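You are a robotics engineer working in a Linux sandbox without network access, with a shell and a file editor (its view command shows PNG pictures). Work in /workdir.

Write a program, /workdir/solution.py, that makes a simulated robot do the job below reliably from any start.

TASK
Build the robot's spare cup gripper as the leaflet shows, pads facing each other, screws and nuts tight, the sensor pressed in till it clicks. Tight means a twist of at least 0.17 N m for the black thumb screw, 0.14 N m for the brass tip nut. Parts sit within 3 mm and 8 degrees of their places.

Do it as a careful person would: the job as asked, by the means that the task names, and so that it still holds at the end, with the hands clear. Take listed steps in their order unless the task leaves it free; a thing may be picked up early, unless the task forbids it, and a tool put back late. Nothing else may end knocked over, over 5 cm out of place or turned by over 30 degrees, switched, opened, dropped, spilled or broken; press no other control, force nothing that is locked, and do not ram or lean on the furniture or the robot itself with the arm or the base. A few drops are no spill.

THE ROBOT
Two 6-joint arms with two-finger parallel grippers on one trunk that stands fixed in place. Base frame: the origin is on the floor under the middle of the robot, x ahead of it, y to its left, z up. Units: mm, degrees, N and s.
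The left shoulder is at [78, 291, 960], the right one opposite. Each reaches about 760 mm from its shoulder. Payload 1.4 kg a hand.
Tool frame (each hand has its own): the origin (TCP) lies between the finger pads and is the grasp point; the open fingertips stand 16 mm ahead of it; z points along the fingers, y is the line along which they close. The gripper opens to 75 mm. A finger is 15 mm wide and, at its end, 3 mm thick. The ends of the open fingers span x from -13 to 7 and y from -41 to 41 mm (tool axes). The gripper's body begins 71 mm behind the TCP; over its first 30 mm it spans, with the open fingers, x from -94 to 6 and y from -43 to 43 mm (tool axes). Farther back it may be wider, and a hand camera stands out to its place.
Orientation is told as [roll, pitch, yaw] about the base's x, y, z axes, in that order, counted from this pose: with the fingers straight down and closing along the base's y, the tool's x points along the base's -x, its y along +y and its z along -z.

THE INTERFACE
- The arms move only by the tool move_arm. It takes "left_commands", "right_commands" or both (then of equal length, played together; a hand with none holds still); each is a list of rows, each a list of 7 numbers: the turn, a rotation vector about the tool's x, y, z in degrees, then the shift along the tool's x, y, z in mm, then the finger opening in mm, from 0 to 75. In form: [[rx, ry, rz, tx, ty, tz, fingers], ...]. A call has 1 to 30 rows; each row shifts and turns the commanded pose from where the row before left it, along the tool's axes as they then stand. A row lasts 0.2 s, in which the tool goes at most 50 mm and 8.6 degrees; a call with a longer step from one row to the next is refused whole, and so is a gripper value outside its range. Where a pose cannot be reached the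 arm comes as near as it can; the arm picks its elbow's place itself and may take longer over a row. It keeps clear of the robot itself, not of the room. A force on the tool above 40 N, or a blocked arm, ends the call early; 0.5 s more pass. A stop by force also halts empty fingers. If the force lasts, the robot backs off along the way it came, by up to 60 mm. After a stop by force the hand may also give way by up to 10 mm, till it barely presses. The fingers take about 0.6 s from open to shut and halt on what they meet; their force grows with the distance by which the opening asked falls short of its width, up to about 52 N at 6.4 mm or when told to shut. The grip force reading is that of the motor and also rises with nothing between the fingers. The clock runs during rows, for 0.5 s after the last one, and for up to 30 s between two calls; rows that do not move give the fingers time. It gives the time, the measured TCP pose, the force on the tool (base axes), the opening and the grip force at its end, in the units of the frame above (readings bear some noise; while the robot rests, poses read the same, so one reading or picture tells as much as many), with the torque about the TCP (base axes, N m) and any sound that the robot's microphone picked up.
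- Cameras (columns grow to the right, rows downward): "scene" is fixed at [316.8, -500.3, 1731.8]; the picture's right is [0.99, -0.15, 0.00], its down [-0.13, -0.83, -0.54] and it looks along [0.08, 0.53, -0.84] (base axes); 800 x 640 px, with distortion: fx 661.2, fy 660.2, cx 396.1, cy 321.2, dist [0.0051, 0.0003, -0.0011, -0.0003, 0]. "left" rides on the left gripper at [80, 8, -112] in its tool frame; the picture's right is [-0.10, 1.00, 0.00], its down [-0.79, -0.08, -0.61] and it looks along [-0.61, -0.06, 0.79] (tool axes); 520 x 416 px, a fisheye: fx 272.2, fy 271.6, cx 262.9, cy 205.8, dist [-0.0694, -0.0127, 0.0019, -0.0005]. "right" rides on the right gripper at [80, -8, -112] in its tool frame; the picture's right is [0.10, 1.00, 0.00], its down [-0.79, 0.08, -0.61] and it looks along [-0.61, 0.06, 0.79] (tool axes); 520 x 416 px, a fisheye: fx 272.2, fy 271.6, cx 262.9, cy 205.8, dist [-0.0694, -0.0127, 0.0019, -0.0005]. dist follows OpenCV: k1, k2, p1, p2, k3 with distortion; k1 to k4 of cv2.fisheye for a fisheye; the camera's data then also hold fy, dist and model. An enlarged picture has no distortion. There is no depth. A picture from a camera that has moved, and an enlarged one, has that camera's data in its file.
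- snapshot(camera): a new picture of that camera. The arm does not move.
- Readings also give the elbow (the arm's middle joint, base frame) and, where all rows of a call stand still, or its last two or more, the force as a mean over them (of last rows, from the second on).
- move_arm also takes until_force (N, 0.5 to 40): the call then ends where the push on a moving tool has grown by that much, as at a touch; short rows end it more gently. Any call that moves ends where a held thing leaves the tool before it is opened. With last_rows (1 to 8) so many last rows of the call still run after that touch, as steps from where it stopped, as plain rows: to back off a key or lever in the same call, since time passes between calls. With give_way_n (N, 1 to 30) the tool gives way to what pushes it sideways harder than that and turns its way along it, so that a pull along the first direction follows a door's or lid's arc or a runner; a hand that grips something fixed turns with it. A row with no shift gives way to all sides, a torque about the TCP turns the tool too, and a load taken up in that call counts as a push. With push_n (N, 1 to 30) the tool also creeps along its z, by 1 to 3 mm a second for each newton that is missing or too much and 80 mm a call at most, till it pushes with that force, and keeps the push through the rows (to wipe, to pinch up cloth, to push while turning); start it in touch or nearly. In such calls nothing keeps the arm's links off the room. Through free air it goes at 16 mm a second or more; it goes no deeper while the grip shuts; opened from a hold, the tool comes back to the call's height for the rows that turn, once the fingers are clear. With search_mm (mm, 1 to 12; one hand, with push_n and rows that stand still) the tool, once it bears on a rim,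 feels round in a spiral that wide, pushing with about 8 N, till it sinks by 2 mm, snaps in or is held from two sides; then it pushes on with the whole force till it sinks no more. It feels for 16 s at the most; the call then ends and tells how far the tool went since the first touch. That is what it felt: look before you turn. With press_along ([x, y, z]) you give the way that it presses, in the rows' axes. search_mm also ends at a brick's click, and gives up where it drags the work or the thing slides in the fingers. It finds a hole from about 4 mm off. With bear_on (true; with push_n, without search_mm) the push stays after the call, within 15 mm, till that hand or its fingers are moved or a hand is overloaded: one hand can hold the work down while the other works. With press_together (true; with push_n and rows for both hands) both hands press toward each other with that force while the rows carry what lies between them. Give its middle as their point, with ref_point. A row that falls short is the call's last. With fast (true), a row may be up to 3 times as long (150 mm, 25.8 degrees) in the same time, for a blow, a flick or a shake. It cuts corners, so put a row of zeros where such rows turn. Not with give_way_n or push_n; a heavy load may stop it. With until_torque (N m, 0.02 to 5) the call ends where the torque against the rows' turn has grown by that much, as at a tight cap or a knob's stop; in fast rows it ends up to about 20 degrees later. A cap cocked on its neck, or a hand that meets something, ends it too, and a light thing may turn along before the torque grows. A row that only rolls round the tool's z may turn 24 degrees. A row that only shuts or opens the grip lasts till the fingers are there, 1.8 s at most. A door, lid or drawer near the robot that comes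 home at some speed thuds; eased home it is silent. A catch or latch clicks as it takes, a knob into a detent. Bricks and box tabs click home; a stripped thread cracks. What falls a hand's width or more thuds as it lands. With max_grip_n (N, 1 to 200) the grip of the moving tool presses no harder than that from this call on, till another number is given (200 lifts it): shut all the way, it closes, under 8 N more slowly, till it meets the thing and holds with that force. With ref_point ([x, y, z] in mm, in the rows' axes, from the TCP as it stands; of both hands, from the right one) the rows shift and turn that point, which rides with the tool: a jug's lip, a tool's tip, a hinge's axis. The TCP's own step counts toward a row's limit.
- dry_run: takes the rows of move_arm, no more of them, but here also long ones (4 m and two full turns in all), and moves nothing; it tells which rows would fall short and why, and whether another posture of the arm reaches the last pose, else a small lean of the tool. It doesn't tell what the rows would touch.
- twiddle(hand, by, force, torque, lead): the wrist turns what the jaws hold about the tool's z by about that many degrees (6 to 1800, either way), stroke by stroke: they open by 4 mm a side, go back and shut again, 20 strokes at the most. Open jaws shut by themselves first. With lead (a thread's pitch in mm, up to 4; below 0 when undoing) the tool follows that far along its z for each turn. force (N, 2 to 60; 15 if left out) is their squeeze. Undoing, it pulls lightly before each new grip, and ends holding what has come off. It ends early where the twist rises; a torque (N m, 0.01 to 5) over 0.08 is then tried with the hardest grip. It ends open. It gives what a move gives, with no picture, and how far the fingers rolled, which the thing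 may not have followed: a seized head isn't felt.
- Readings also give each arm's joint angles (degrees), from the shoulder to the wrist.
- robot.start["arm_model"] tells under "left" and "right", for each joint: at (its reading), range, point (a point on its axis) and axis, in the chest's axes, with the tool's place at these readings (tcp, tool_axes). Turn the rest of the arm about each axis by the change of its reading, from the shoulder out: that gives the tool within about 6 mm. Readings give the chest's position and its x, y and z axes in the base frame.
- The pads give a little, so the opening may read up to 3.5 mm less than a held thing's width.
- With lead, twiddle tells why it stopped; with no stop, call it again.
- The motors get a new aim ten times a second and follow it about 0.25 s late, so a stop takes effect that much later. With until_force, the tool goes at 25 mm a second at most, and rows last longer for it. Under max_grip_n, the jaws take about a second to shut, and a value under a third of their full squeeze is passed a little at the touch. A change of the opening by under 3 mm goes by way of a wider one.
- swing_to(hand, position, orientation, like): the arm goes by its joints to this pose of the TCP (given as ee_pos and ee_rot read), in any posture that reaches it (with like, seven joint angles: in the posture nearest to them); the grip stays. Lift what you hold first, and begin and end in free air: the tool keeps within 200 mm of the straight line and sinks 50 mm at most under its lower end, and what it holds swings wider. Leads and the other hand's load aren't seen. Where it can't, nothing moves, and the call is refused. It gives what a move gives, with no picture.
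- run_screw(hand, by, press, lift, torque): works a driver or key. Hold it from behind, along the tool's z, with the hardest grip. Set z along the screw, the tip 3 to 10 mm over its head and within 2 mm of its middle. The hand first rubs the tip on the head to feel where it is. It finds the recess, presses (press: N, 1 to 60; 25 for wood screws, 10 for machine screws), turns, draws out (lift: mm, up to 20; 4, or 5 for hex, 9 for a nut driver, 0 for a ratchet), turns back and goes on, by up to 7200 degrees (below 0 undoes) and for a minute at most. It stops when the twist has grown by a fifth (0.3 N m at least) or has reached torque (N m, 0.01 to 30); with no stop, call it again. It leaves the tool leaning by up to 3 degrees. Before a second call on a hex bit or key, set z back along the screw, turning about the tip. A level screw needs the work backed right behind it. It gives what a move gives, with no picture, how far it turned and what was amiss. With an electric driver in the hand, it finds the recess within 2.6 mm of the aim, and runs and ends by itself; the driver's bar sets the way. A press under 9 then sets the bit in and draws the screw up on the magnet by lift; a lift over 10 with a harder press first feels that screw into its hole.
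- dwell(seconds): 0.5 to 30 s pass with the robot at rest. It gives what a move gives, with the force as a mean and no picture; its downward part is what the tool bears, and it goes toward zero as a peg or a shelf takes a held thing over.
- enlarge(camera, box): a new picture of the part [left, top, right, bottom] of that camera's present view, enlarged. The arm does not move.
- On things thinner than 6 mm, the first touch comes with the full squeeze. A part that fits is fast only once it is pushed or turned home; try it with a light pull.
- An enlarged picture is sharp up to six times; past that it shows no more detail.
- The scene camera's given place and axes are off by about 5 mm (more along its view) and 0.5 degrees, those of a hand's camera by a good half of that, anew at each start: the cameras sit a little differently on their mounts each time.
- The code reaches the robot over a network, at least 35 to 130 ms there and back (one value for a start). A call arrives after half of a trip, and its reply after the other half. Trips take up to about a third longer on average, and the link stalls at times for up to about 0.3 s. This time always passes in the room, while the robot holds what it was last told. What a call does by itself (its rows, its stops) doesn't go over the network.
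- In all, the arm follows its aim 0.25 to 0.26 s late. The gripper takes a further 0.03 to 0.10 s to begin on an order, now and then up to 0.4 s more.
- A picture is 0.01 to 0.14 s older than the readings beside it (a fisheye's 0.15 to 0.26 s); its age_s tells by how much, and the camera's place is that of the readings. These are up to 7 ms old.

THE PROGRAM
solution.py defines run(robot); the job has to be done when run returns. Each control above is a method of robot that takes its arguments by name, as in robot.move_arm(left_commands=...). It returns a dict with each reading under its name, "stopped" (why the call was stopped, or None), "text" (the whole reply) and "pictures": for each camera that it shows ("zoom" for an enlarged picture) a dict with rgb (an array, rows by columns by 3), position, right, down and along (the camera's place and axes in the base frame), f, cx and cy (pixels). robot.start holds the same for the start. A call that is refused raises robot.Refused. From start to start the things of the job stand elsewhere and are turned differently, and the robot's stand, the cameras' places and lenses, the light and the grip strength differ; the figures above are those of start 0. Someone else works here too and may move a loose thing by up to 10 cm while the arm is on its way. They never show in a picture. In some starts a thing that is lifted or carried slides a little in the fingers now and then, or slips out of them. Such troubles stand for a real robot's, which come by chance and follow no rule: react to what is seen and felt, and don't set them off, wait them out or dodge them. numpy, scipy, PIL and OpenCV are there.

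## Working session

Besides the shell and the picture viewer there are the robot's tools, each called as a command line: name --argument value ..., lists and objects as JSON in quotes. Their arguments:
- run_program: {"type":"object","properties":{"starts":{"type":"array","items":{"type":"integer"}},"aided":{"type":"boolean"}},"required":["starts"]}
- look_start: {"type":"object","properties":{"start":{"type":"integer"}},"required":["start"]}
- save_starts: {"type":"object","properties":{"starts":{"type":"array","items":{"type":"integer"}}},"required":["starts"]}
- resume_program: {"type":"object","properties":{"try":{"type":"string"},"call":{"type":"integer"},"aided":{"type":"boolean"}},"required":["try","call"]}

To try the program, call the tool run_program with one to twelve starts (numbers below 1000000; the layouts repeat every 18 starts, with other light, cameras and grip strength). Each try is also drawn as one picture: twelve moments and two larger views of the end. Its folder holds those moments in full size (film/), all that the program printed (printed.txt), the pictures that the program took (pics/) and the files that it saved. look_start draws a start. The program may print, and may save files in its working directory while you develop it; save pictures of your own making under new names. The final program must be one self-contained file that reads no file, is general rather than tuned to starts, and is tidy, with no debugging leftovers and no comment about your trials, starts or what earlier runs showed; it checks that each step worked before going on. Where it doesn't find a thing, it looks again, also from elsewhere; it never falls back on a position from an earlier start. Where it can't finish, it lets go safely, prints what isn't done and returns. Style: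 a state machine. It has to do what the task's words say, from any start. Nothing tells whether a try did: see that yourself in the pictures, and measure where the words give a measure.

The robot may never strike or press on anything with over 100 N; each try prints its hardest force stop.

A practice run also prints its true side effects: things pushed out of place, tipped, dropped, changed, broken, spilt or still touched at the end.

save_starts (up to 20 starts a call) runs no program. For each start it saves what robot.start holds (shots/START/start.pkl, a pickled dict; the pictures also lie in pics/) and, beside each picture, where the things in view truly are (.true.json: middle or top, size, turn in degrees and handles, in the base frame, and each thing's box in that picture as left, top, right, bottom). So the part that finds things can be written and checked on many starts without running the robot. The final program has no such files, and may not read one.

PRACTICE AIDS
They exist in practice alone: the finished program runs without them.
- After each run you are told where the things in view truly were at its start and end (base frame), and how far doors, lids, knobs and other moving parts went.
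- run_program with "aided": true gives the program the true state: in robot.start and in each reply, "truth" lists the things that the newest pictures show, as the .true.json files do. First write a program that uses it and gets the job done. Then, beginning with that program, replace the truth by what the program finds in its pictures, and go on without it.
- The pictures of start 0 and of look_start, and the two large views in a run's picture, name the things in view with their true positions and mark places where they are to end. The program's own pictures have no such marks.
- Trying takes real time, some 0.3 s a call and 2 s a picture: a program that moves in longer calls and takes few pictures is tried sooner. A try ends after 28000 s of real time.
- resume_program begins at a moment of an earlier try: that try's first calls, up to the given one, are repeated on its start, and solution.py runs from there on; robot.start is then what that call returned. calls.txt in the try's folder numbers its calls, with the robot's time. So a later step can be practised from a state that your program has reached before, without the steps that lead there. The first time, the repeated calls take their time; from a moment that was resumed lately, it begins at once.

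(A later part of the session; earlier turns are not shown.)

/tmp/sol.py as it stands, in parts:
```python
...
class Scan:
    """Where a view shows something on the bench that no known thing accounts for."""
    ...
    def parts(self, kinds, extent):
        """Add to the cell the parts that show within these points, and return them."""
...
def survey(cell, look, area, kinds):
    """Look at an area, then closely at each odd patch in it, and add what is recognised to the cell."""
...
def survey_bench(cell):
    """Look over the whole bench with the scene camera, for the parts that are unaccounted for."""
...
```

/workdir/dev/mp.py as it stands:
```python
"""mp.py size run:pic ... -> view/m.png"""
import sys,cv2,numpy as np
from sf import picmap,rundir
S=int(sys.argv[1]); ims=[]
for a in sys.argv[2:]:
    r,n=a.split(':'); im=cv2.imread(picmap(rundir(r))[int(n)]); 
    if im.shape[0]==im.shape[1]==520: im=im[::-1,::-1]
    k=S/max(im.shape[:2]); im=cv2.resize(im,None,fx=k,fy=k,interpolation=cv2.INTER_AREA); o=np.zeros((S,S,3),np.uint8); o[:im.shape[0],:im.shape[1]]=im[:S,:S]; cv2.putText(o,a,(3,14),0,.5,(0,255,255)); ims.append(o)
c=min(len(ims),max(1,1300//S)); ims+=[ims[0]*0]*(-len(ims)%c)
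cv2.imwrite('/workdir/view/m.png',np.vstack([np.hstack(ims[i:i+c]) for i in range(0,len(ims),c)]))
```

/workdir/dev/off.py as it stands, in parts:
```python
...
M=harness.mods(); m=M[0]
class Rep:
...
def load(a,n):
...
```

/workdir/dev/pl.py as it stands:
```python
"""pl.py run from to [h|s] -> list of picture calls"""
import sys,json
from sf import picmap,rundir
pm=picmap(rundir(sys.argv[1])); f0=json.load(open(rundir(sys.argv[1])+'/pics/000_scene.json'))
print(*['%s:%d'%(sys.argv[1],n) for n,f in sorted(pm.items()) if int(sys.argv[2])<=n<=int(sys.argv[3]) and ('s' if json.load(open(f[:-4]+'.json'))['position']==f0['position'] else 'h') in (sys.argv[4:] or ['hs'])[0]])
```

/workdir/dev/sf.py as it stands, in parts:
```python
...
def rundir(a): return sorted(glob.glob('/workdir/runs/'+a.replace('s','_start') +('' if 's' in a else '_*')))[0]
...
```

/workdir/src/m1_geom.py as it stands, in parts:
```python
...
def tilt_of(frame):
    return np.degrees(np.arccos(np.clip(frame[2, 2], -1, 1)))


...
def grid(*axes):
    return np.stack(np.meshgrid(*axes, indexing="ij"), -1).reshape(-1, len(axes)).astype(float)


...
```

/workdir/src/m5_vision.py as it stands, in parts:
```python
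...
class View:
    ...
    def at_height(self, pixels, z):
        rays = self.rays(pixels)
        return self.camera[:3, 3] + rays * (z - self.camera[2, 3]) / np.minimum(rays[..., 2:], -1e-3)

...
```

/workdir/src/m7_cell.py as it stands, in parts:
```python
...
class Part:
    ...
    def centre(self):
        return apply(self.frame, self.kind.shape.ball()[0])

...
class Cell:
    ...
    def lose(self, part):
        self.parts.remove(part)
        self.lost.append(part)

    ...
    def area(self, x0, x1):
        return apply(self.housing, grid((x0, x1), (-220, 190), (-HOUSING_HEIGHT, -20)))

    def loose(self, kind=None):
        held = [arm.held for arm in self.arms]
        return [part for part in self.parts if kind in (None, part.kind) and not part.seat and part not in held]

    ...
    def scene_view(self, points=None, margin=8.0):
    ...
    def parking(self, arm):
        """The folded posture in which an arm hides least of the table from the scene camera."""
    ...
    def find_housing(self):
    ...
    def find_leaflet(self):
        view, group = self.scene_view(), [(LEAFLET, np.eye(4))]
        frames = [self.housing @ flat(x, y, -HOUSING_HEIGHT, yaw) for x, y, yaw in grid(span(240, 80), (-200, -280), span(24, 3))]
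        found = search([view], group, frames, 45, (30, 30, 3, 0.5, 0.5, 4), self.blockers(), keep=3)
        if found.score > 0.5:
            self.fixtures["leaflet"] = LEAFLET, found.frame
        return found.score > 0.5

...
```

View /workdir/view/m.png

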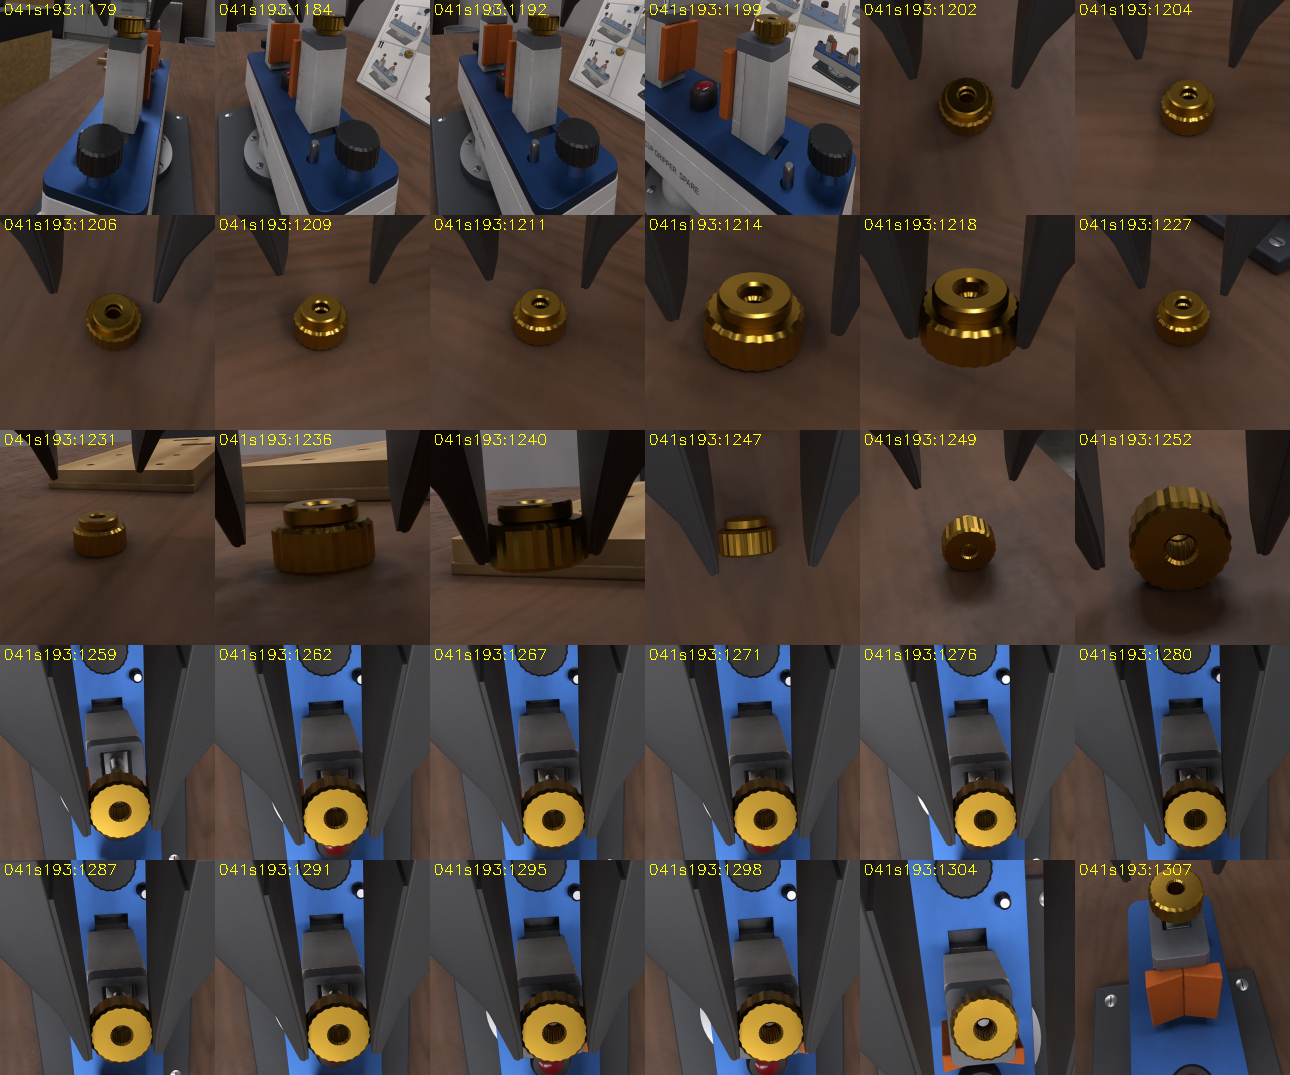

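```bash
cd /workdir/dev; python mp.py 215 $(python pl.py 041s202 66 215 h | cut -d' ' -f1-18) 041s196:398 041s196:399 041s196:402 041s196:404 $(python pl.py 041s196 385 396 h) $(python pl.py 041s196 465 523 h | cut -d' ' -f1-12)
```

```text
(no output)
```

View /workdir/view/m.png

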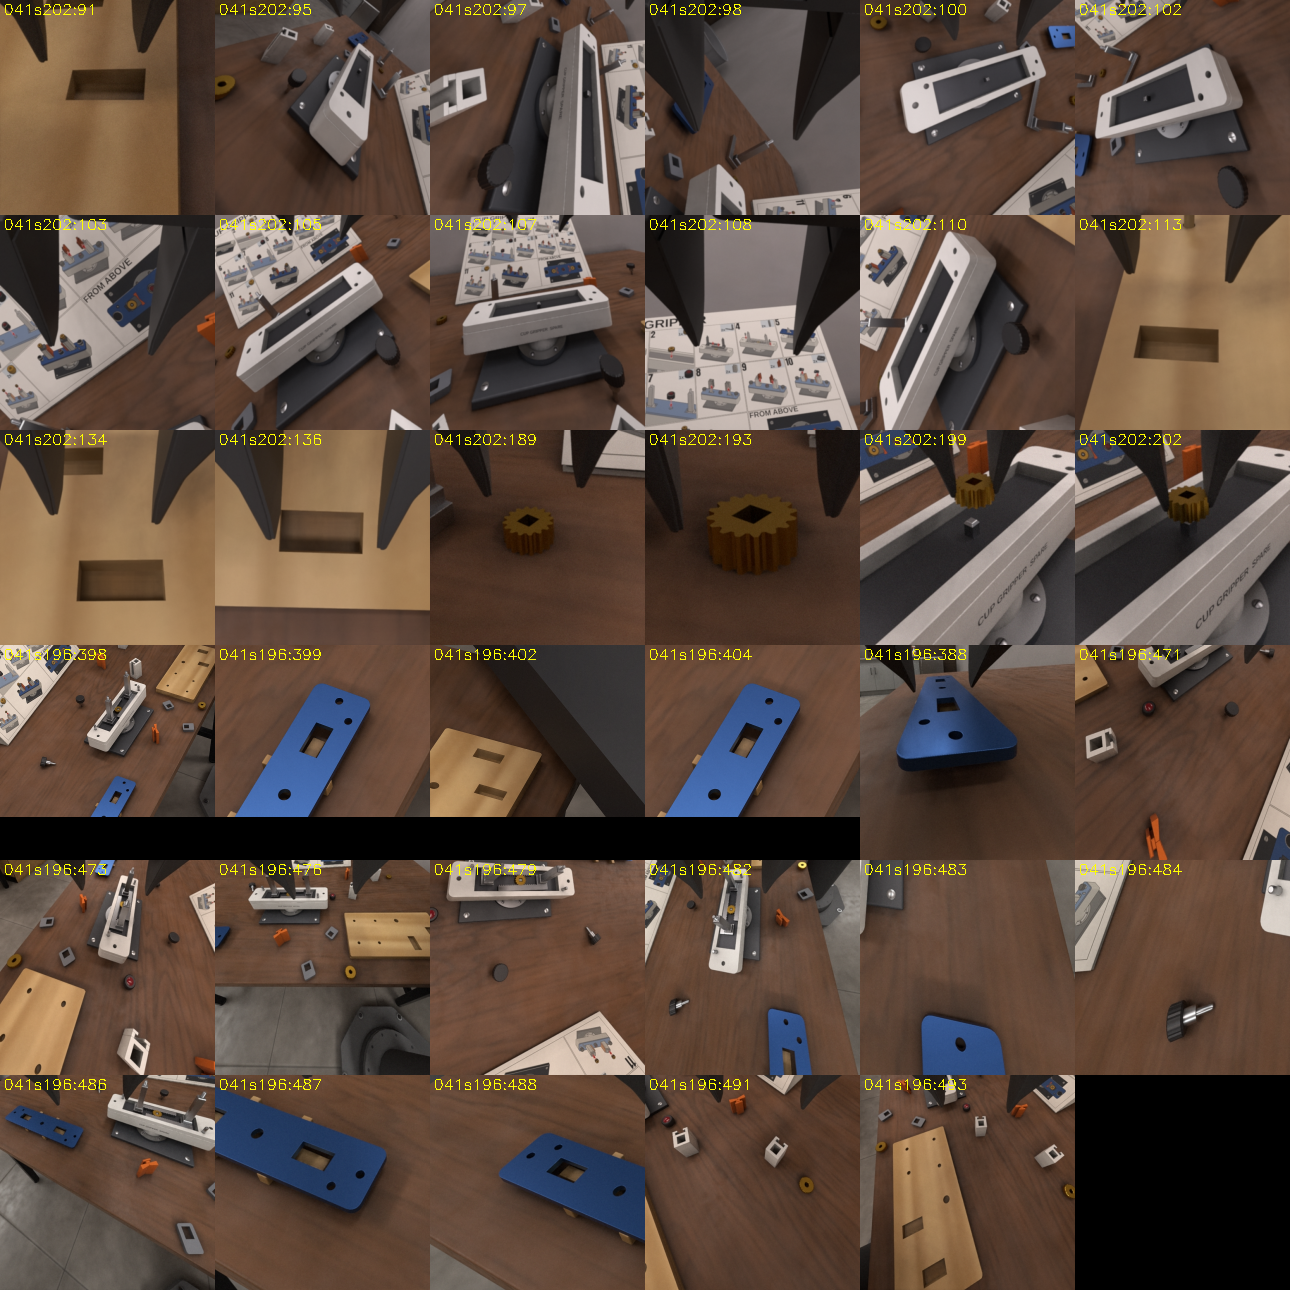

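```bash
cd /workdir/dev; export OMP_NUM_THREADS=1; ls ../shots | head -30 | tr '\n' ' '; cat > t12.py <<'EOF'
from off import *
import time
def rebuild(a):
    """A cell from the scene pictures of a run without checkpoints."""
    run=rundir(a); R=Rep(run); R.start=pickle.load(open('/workdir/shots/%d/start.pkl'%(int(a[4:])%18),'rb'))
    R.start['pictures']['scene'].update(json.load(open(run+'/pics/000_scene.json'))); c=m.Cell(R)
    for arm in c.arms: arm.joints=arm.parked.copy()
    assert c.find_housing()
    for arm in c.arms: arm.parked=c.parking(arm); arm.joints=arm.parked.copy()
    c.find_leaflet(); return c,R
def view(c,R,n): R.n=n-1; return c.scene_view()
def show(c): print([(p.kind.name,p.centre().round(),round(m.tilt_of(p.frame)),round(p.score,2),p.sway) for p in c])
def scan(c,R,n,kinds):
    V=view(c,R,n); S=m.Scan(c,V,V.at_height(V.size/2,750)); t=time.time()
    P=S.parts(kinds,V.at_height(m.grid((0,V.size[0]),(0,V.size[1])),750)); print(n,round(time.time()-t,1),end=' '); show(P); return P
if __name__=='__main__':
    M[3].DEBUG=0
    c,R=rebuild('041s196'); m.survey(c,c.scene_view,c.area(-560,560),[m.BOARD,m.COVER]); show(c.parts); M[3].DEBUG=1
    for n in (399,401,404):
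        for p in c.loose(m.COVER): c.lose(p)
        scan(c,R,n,[m.COVER])
    M[3].DEBUG=0
    c,R=rebuild('041s202'); m.survey_bench(c); show(c.loose(m.PINION)); c.lose(c.loose(m.PINION)[0])
    for n in range(73,84):
        if n not in (78,81):
            for p in scan(c,R,n,[m.PINION]): c.parts.remove(p)
EOF
python t12.py; python mp.py 260 $(python pl.py 041s202 72 86)
```

```text
0 1 10 11 12 13 14 15 16 17 18 19 2 20 27 3 33 38 4 45 5 51 6 7 8 9 [('dowel', array([333., -44., 759.]), 0, 0.6, 0.4), ('dowel', array([298., -79., 759.]), 0, 0.6, 0.4), ('cover', array([673., 273., 755.]), 0, np.float64(0.75), 0.4)]
cover 5846 0 47 0.66 465 45039
cover 5846 180 -43 0.75 363 50065
399 0.4 [('cover', array([665., 271., 755.]), 180, np.float64(0.75), 0.4)]
cover 4326 121 145 0.16 133 -7018
cover 4264 134 173 0.26 63 -1342
cover 4028 76 115 0.13 89 -6430
cover 3965 107 -154 0.12 37 -4246
cover 3693 44 87 0.11 91 -6690
cover 3339 46 -54 0.21 247 -4629
cover 3339 56 -21 0.42 122 4391
cover 3339 138 23 0.37 142 2939
cover 3339 74 -82 0.12 53 -4315
cover 3339 109 90 0.11 233 -9614
cover 3339 124 26 0.6 245 15816
cover 3339 27 -80 0.28 191 -971
cover 3339 133 70 0.36 100 1891
cover 3338 161 112 0.39 75 2623
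cover 3338 133 6 0.17 138 -5171
cover 3338 46 -82 0.14 179 -7179
cover 3331 32 -94 0.21 135 -3333
cover 3320 76 -41 0.07 147 -9333
cover 3299 56 -65 0.39 89 2823
cover 2916 84 120 0.22 93 -2365
cover 2630 85 -145 0.28 89 -487
cover 2526 104 106 0.2 70 -2061
401 18.6 [('cover', array([190., -90., 837.]), 124, np.float64(0.6), 10.0)]
cover 5850 0 47 0.66 465 45540
cover 5850 180 -37 0.75 363 50357
404 0.3 [('cover', array([665., 271., 755.]), 180, np.float64(0.75), 0.4)]
[('pinion', array([598., 436., 744.]), 0, np.float64(0.76), 0.4)]
73 2.5 [('pinion', array([409.,  37., 750.]), 35, np.float64(0.83), 10.0), ('pinion', array([368.,  37., 750.]), 35, np.float64(0.82), 10.0), ('pinion', array([ 385., -109.,  764.]), 33, np.float64(0.92), 10.0)]
74 2.9 [('pinion', array([413.,  36., 750.]), 35, np.float64(0.81), 10.0), ('pinion', array([369.,  37., 750.]), 35, np.float64(0.82), 10.0)]
75 1.7 [('pinion', array([ 386., -109.,  764.]), 33, np.float64(0.92), 10.0)]
76 2.7 [('pinion', array([370.,  37., 750.]), 35, np.float64(0.83), 10.0)]
77 0.8 [('pinion', array([ 384., -109.,  764.]), 33, np.float64(0.92), 10.0), ('pinion', array([ 408., -168.,  764.]), 32, np.float64(0.86), 10.0)]
79 0.2 [('pinion', array([597., 436., 744.]), 0, np.float64(0.75), 0.4)]
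80 3.1 [('pinion', array([411.,  36., 750.]), 35, np.float64(0.8), 10.0), ('pinion', array([426.,  36., 750.]), 35, np.float64(0.81), 10.0), ('pinion', array([369.,  37., 750.]), 35, np.float64(0.81), 10.0)]
82 1.4 [('pinion', array([368.,  37., 750.]), 35, np.float64(0.82), 10.0)]
83 3.2 [('pinion', array([407.,  37., 750.]), 35, np.float64(0.81), 10.0), ('pinion', array([368.,  37., 750.]), 35, np.float64(0.81), 10.0), ('pinion', array([ 386., -109.,  764.]), 33, np.float64(0.91), 10.0)]
```

View /workdir/view/m.png

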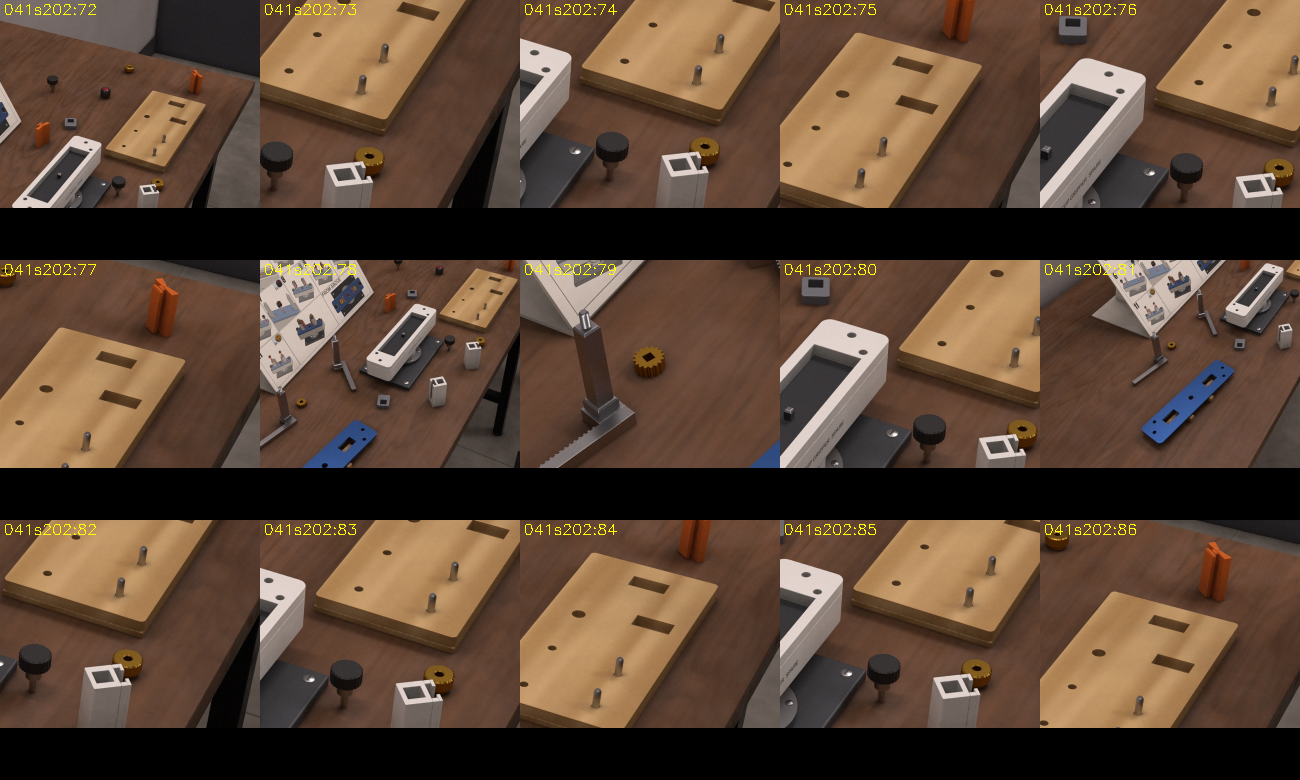

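```bash
cd /workdir && ls && ls src dev snap && wc -l src/*.py && cat src/m8_finder.py
```

```text
dev
pics
runs
shots
snap
solution.py
src
start0
view
dev:
__pycache__
build.py
cal_005_start0.pkl
cal_005_start18.pkl
calobj_005_start0.pkl
calobj_005_start18.pkl
crop.py
d_b.py
d_bl.py
d_bl2.py
d_cal.py
d_cal2.py
d_chk.py
d_col.py
d_dep.py
d_dep2.py
d_dep3.py
d_dip.py
d_drop.py
d_dry.py
d_dry2.py
d_el.py
d_el2.py
d_el3.py
d_fing.py
d_fing2.py
d_fr.py
d_fr2.py
d_fr3.py
d_gr.py
d_house.py
d_kn.py
d_miss.py
d_nut.py
d_parts.py
d_sim.py
d_slip.py
d_st.py
d_tw.py
d_x.py
dims.py
dryD.pkl
e0.py
e1.py
ed.py
emu.py
fingP.pkl
found_104.pkl
found_105.pkl
found_107.pkl
found_92.pkl
found_93.pkl
found_94.pkl
found_96.pkl
found_99.pkl
h1.py
harness.py
hk.sh
lay.py
leaf.py
lg.sh
mont.py
mp.py
off.py
pl.py
rs.sh
sf.py
show7.py
sol_collect.py
summ.py
t0.py
t1.py
t10.py
t11.py
t12.py
t2.py
t3.py
t4.py
t5.py
t6.py
t7.py
t8.py
t9.py
t_find.py
t_id.py
t_plan.py
t_str.py
truths.py
util.py
wides.py

snap:
051633
053741
063844
064710
065302
065900
072422
073233
082938
083019
083037
163810
solution_041.py
src_032

src:
__pycache__
m1_geom.py
m2_kin.py
m3_shapes.py
m4_parts.py
m5_vision.py
m6_arm.py
m7_cell.py
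m8_finder.py
m9_plan.py
ma_skills.py
mb_job.py
   122 src/m1_geom.py
   136 src/m2_kin.py
   191 src/m3_shapes.py
   337 src/m4_parts.py
   241 src/m5_vision.py
   328 src/m6_arm.py
   370 src/m7_cell.py
   213 src/m8_finder.py
   283 src/m9_plan.py
   444 src/ma_skills.py
   255 src/mb_job.py
  2920 total
from m7_cell import *


# ----------------------------------------------------------------------------
# Finding loose things: patches of odd colour on the bench, matched first by silhouette, then by edges
# ----------------------------------------------------------------------------

DEBUG=0
def paint(mask, shape, pixels):
    """Fill in the silhouette of a shape, given the pixels of its corners."""
    pixels, first = np.clip(pixels * 8, -1e5, 1e5).round().astype(np.int32), 0
    for points, _ in shape.blocks:
        cv2.fillConvexPoly(mask, cv2.convexHull(pixels[first:first + len(points)]), 1, shift=3)
        first += len(points)
    return mask


def widened(mask, reach):
    size = 2 * int(np.ceil(reach)) + 1
    return cv2.dilate(mask.astype(np.uint8), cv2.getStructuringElement(cv2.MORPH_ELLIPSE, (size, size))) > 0


class Scan:
    """Where a view shows something on the bench that no known thing accounts for."""

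    def __init__(self, cell, view, spot):
        self.cell, self.view = cell, view
        self.scale = min(1.0, view.mm_per_pixel(spot) / 0.7)
        self.mm = view.mm_per_pixel(spot) / self.scale
        small = cv2.resize(view.tone, None, fx=self.scale, fy=self.scale, interpolation=cv2.INTER_AREA)
        red, green, blue = np.log(cv2.GaussianBlur(small, (0, 0), 0.6) + 4).transpose(2, 0, 1)
        colours = np.dstack([red - green, green - blue, green])
        self.size = green.shape
        self.pixels = self.enlarged(np.indices(self.size)[::-1].transpose(1, 2, 0))
        ground = apply(inv(cell.housing), view.at_height(self.pixels, TABLE))[..., :2]
        self.open = ((ground > BENCH.min(0)) & (ground < BENCH.max(0))).all(-1)
        board = np.zeros(self.size, bool)
        for shape, frame, _ in cell.blockers() + [(s, view.camera @ place, g) for s, place, g in view.screens]:
            if shape is BOARD.shape:
                board = self.silhouette(shape, frame)
            else:
                self.cover(shape, frame)
        bare = colours[self.open & ~board] if (self.open & ~board).any() else colours[0]
        colours -= np.median(bare[bare[:, 2] < np.percentile(bare[:, 2], 25) + 0.4], axis=0)
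        wood = np.median(colours[board], axis=0)[:2] if board.any() else np.ones(2)
        woody = np.clip(colours[..., :2] @ wood / (wood @ wood), 0, 1.3) * widened(board, 5 / self.mm)
        self.odd = np.clip((norm(colours[..., :2] - woody[..., None] * wood) - 0.11) / 0.05, -1, 1)
        self.hue, self.tone = np.degrees(np.arctan2(colours[..., 1], colours[..., 0])), colours[..., 2]
        if "board" not in cell.fixtures:
            self.odd = np.maximum(self.odd, np.clip((self.tone - 0.45) / 0.1, -1, 1))
        for face in filter(np.any, [self.bare_face(*ledge) for ledge in cell.ledges()]):
            strays = np.abs(colours[face] - np.median(colours[face], axis=0))
            unlike = norm(strays / np.maximum(5 * np.median(strays, axis=0), (0.16, 0.16, 0.42)))
            self.odd[face], self.open[face] = np.clip((unlike - 1) / 0.3, -1, 1), True

    def bare_face(self, frame, half):
        """The mask of what shows of a ledge, less its holes and bolts."""
        bodies = [(shape, place) for shape, place in self.cell.standing() if shape in (HOUSING, COVER.shape)]
        spots = self.view.at_height(self.pixels, frame[2, 3] + 0.5)
        face = (np.abs(apply(inv(frame), spots)[..., :2]) < half).all(-1)
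        face[face] = np.any([shape.distance(apply(inv(place), spots[face] - UP * 2)) < 0 for shape, place in bodies], 0)
        face[face] = self.view.shows(spots[face], self.cell.blockers())
        marred = (~face).astype(np.uint8)
        for hole in [apply(place, path) for shape, place in bodies for path in shape.paths if np.ptp(path, axis=0).max() < 40]:
            if abs(hole[0, 2] - frame[2, 3]) < 2:
                cv2.fillConvexPoly(marred, self.project(hole).clip(-1e4, 1e4).round().astype(np.int32), 1)
        return ~widened(marred, 2 / self.mm)

    def enlarged(self, pixels):
        return (pixels + 0.5) / self.scale - 0.5

    def project(self, points):
        return (self.view.project(points) + 0.5) * self.scale - 0.5

    def silhouette(self, shape, frame):
        return paint(np.zeros(self.size, np.uint8), shape, self.project(apply(frame, shape.corners()))) > 0

    def cover(self, shape, frame):
        self.open &= ~widened(self.silhouette(shape, frame), (4 if shape.ball()[1] > 100 else 2) / self.mm)

    def patches(self):
        """Masks of the unexplained patches, the largest first."""
        odd = cv2.morphologyEx((self.open & (self.odd > 0.5)).astype(np.uint8), cv2.MORPH_OPEN, np.ones((2, 2)))
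        count, labels = cv2.connectedComponents(widened(odd, 2 / self.mm).astype(np.uint8))
        areas = np.bincount(labels[odd > 0], minlength=count) * self.mm ** 2
        return [(labels == k) & (odd > 0) for k in np.argsort(-areas) if areas[k] > 45]

    def extent(self, patch):
        """Points round whatever makes a patch."""
        pixels = self.enlarged(cv2.convexHull(cv2.findNonZero(patch.astype(np.uint8))).reshape(-1, 2))
        return self.view.at_height(pixels, TABLE + 10)

    def evidence(self, kind, where=...):
        """From 1 where a pixel has the colour of this kind to -1 where it shows bare table."""
        hue, stray, darkest, lightest = kind.colour
        odd, tone = self.odd[where], self.tone[where]
        likely = (np.abs(wrap(self.hue[where] - hue)) < stray) & (tone > darkest) & (tone < lightest)
        dark = np.clip(-tone / 0.4 - 0.7, 0, 1.5 if kind.colour is BLACK else 1)
        plain = odd * (1 - dark) * (0.4 if kind.colour is STEEL else 1)
        return (np.where(odd > 0, odd * likely, plain) * self.open[where]).astype(np.float32)

    def suggests(self, kind, patch):
        """Whether enough of a patch has the colour of a kind."""
        area = (self.evidence(kind, patch) > 0).sum()
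        return area > 0.2 * patch.sum() and area * self.mm ** 2 > 0.05 * kind.shape.ball()[1] ** 2

    def guesses(self, kind, patch, rests):
        """For each of these ways for a kind to lie: how much of a patch it accounts for, and its likeliest poses."""
        evidence = self.evidence(kind)
        rows, columns = np.nonzero(patch & (evidence > 0))
        centre, radius = kind.shape.ball()
        middle = np.array([columns.mean(), rows.mean()])
        coarse = max(1.0, radius / self.mm / 32)
        half = int(1.25 * radius / self.mm / coarse)
        reach = int(min(0.7 * radius / self.mm + 0.2 * max(np.ptp(rows), np.ptp(columns)), 80 / self.mm) / coarse)
        window = cv2.warpAffine(cv2.GaussianBlur(evidence, (0, 0), 0.4 * coarse),
                                np.c_[np.eye(2) / coarse, half + reach - middle / coarse], (2 * (half + reach) + 1,) * 2)
        for rest in rests:
            height, matches = apply(rest, centre)[2], []
            footing = self.footing(middle, height, kind)
            for yaw in kind.yaws(rest, 15 / max(1, radius // 28, kind.turns // 2)):
                pixels = (self.project(apply(flat(*footing, yaw) @ rest, kind.shape.corners())) - middle) / coarse + half
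                template = paint(np.zeros((2 * half + 1,) * 2, np.float32), kind.shape, pixels)
                _, match, _, shift = cv2.minMaxLoc(cv2.matchTemplate(window, template, cv2.TM_CCORR))
                if match > 0.2 * template.sum():
                    matches.append((match * coarse ** 2, yaw, middle + np.subtract(shift, reach) * coarse))
            matches.sort(key=lambda entry: -entry[0])
            if matches:
                yield matches[0][0], kind, [flat(*self.footing(pixel, height, kind), yaw) @ rest
                                            for match, yaw, pixel in matches[:12] if match > 0.85 * matches[0][0]]

    def footing(self, pixel, height, kind):
        """Where a thing stands whose middle shows at this pixel, so high over its foot."""
        return self.cell.footing(kind, lambda z: self.view.at_height(self.enlarged(pixel), z + height) - UP * height)

    def identify(self, patch, kinds):
        """The part that makes a patch, or None. One that has fallen may lean on something."""
        kinds = [kind for kind in kinds if self.suggests(kind, patch)]
        part = self.likeliest([guess for kind in kinds for guess in self.guesses(kind, patch, [rest for rest, _ in kind.rests])], 0.4)
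        for kind in {lost.kind for lost in self.cell.lost[-1:]} & set(kinds):
            if not part or part.score < 0.55:
                guesses = sorted(self.guesses(kind, patch, kind.leanings), key=lambda guess: -guess[0])
                leaning = self.likeliest(guesses[:14], 10.0)
                if leaning and leaning.score > (part.score if part else 0.4) + 0.08:
                    return leaning
        return part

    def likeliest(self, guesses, sway):
        """The part that the edges speak for most among these guesses, or None."""
        best, merit = None, 0.0
        for match, kind, frames in guesses:
            if all(match > (0.85 if other is kind else 0.55) * rival for rival, other, _ in guesses):
                found = self.cell.fit_resting(kind, frames, self.view, 5.0, sway=sway)
                found.score -= 0.07 * (tilt_of(found.frame) > 20)
                part, worth = Part(kind, found.frame, found.score, sway=sway), found.evidence() * match
                if DEBUG: print(kind.name,round(match),round(tilt_of(found.frame)),round(yaw_of(found.frame)),round(found.score,2),found.count,round(worth))
                if found.score > 0.4 and found.count > 19 and worth > merit and self.cell.believes(part):
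                    best, merit = part, worth
        return best

    def parts(self, kinds, extent):
        """Add to the cell the parts that show within these points, and return them."""
        wanted = np.zeros(self.size, np.uint8)
        cv2.fillConvexPoly(wanted, cv2.convexHull(self.project(extent).round().astype(np.int32)), 1)
        found = []
        for _ in range(12):
            patch = next((patch & self.open for patch in self.patches() if wanted[patch].mean() > 0.3), None)
            if patch is None:
                break
            if part := self.identify(patch, kinds):
                found.append(part)
                self.cell.add(part)
                self.cover(part.kind.shape, part.frame)
            if self.open[patch].mean() > 0.9:
                self.open &= ~widened(patch, 1)
        return found


def survey(cell, look, area, kinds):
    """Look at an area, then closely at each odd patch in it, and add what is recognised to the cell."""
    wide = Scan(cell, look(area), area.mean(0))
    for patch in wide.patches():
        if (patch & wide.open).sum() * wide.mm ** 2 < 45 or not any(wide.suggests(kind, patch) for kind in kinds):
            continue
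        extent = wide.extent(patch)
        close = Scan(cell, look(extent, 35), extent.mean(0))
        for part in close.parts(kinds, extent):
            wide.cover(part.kind.shape, part.frame)


def find_standing_dowel(cell, places, reach):
    """An upright dowel mirrors what is round it and shows only by its edges. places: each a pose and its hole in the board."""
    for frame, hole in places:
        if cell.lacking(DOWEL) > 0:
            found = cell.fit_resting(DOWEL, [frame], cell.scene_view(apply(frame, DOWEL.shape.corners()), reach), reach)
            part = Part(DOWEL, found.frame if hole is None else frame, found.score, hole)
            if found.score > 0.42 and cell.believes(part) and cell.room([(DOWEL.shape, shifted(part.frame, UP * 12))], 1) >= 1:
                cell.add(part)


def survey_bench(cell):
    """Look over the whole bench with the scene camera, for the parts that are unaccounted for."""
    if "board" not in cell.fixtures:
        survey(cell, cell.scene_view, cell.area(-560, 560), [BOARD, COVER])
    if "board" in cell.fixtures:
        find_standing_dowel(cell, [(cell.fixtures["board"][1] @ hole, hole) for hole in DOWEL_HOLES], 2.0)
    kinds = cell.wanted()
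    for x in (-380, 0, 380) * bool(kinds):
        survey(cell, cell.scene_view, cell.area(x - 200, x + 200), kinds)
    for part in [part for part in cell.lost if part.kind is DOWEL][-1:]:
        spots = part.centre() + grid((0, -60, 60), (0, -60, 60), (0,))
        find_standing_dowel(cell, [(pose(cell.footing(DOWEL, lambda z: np.r_[spot[:2], z])), None) for spot in spots], 35.0)
    cell.prune()
```

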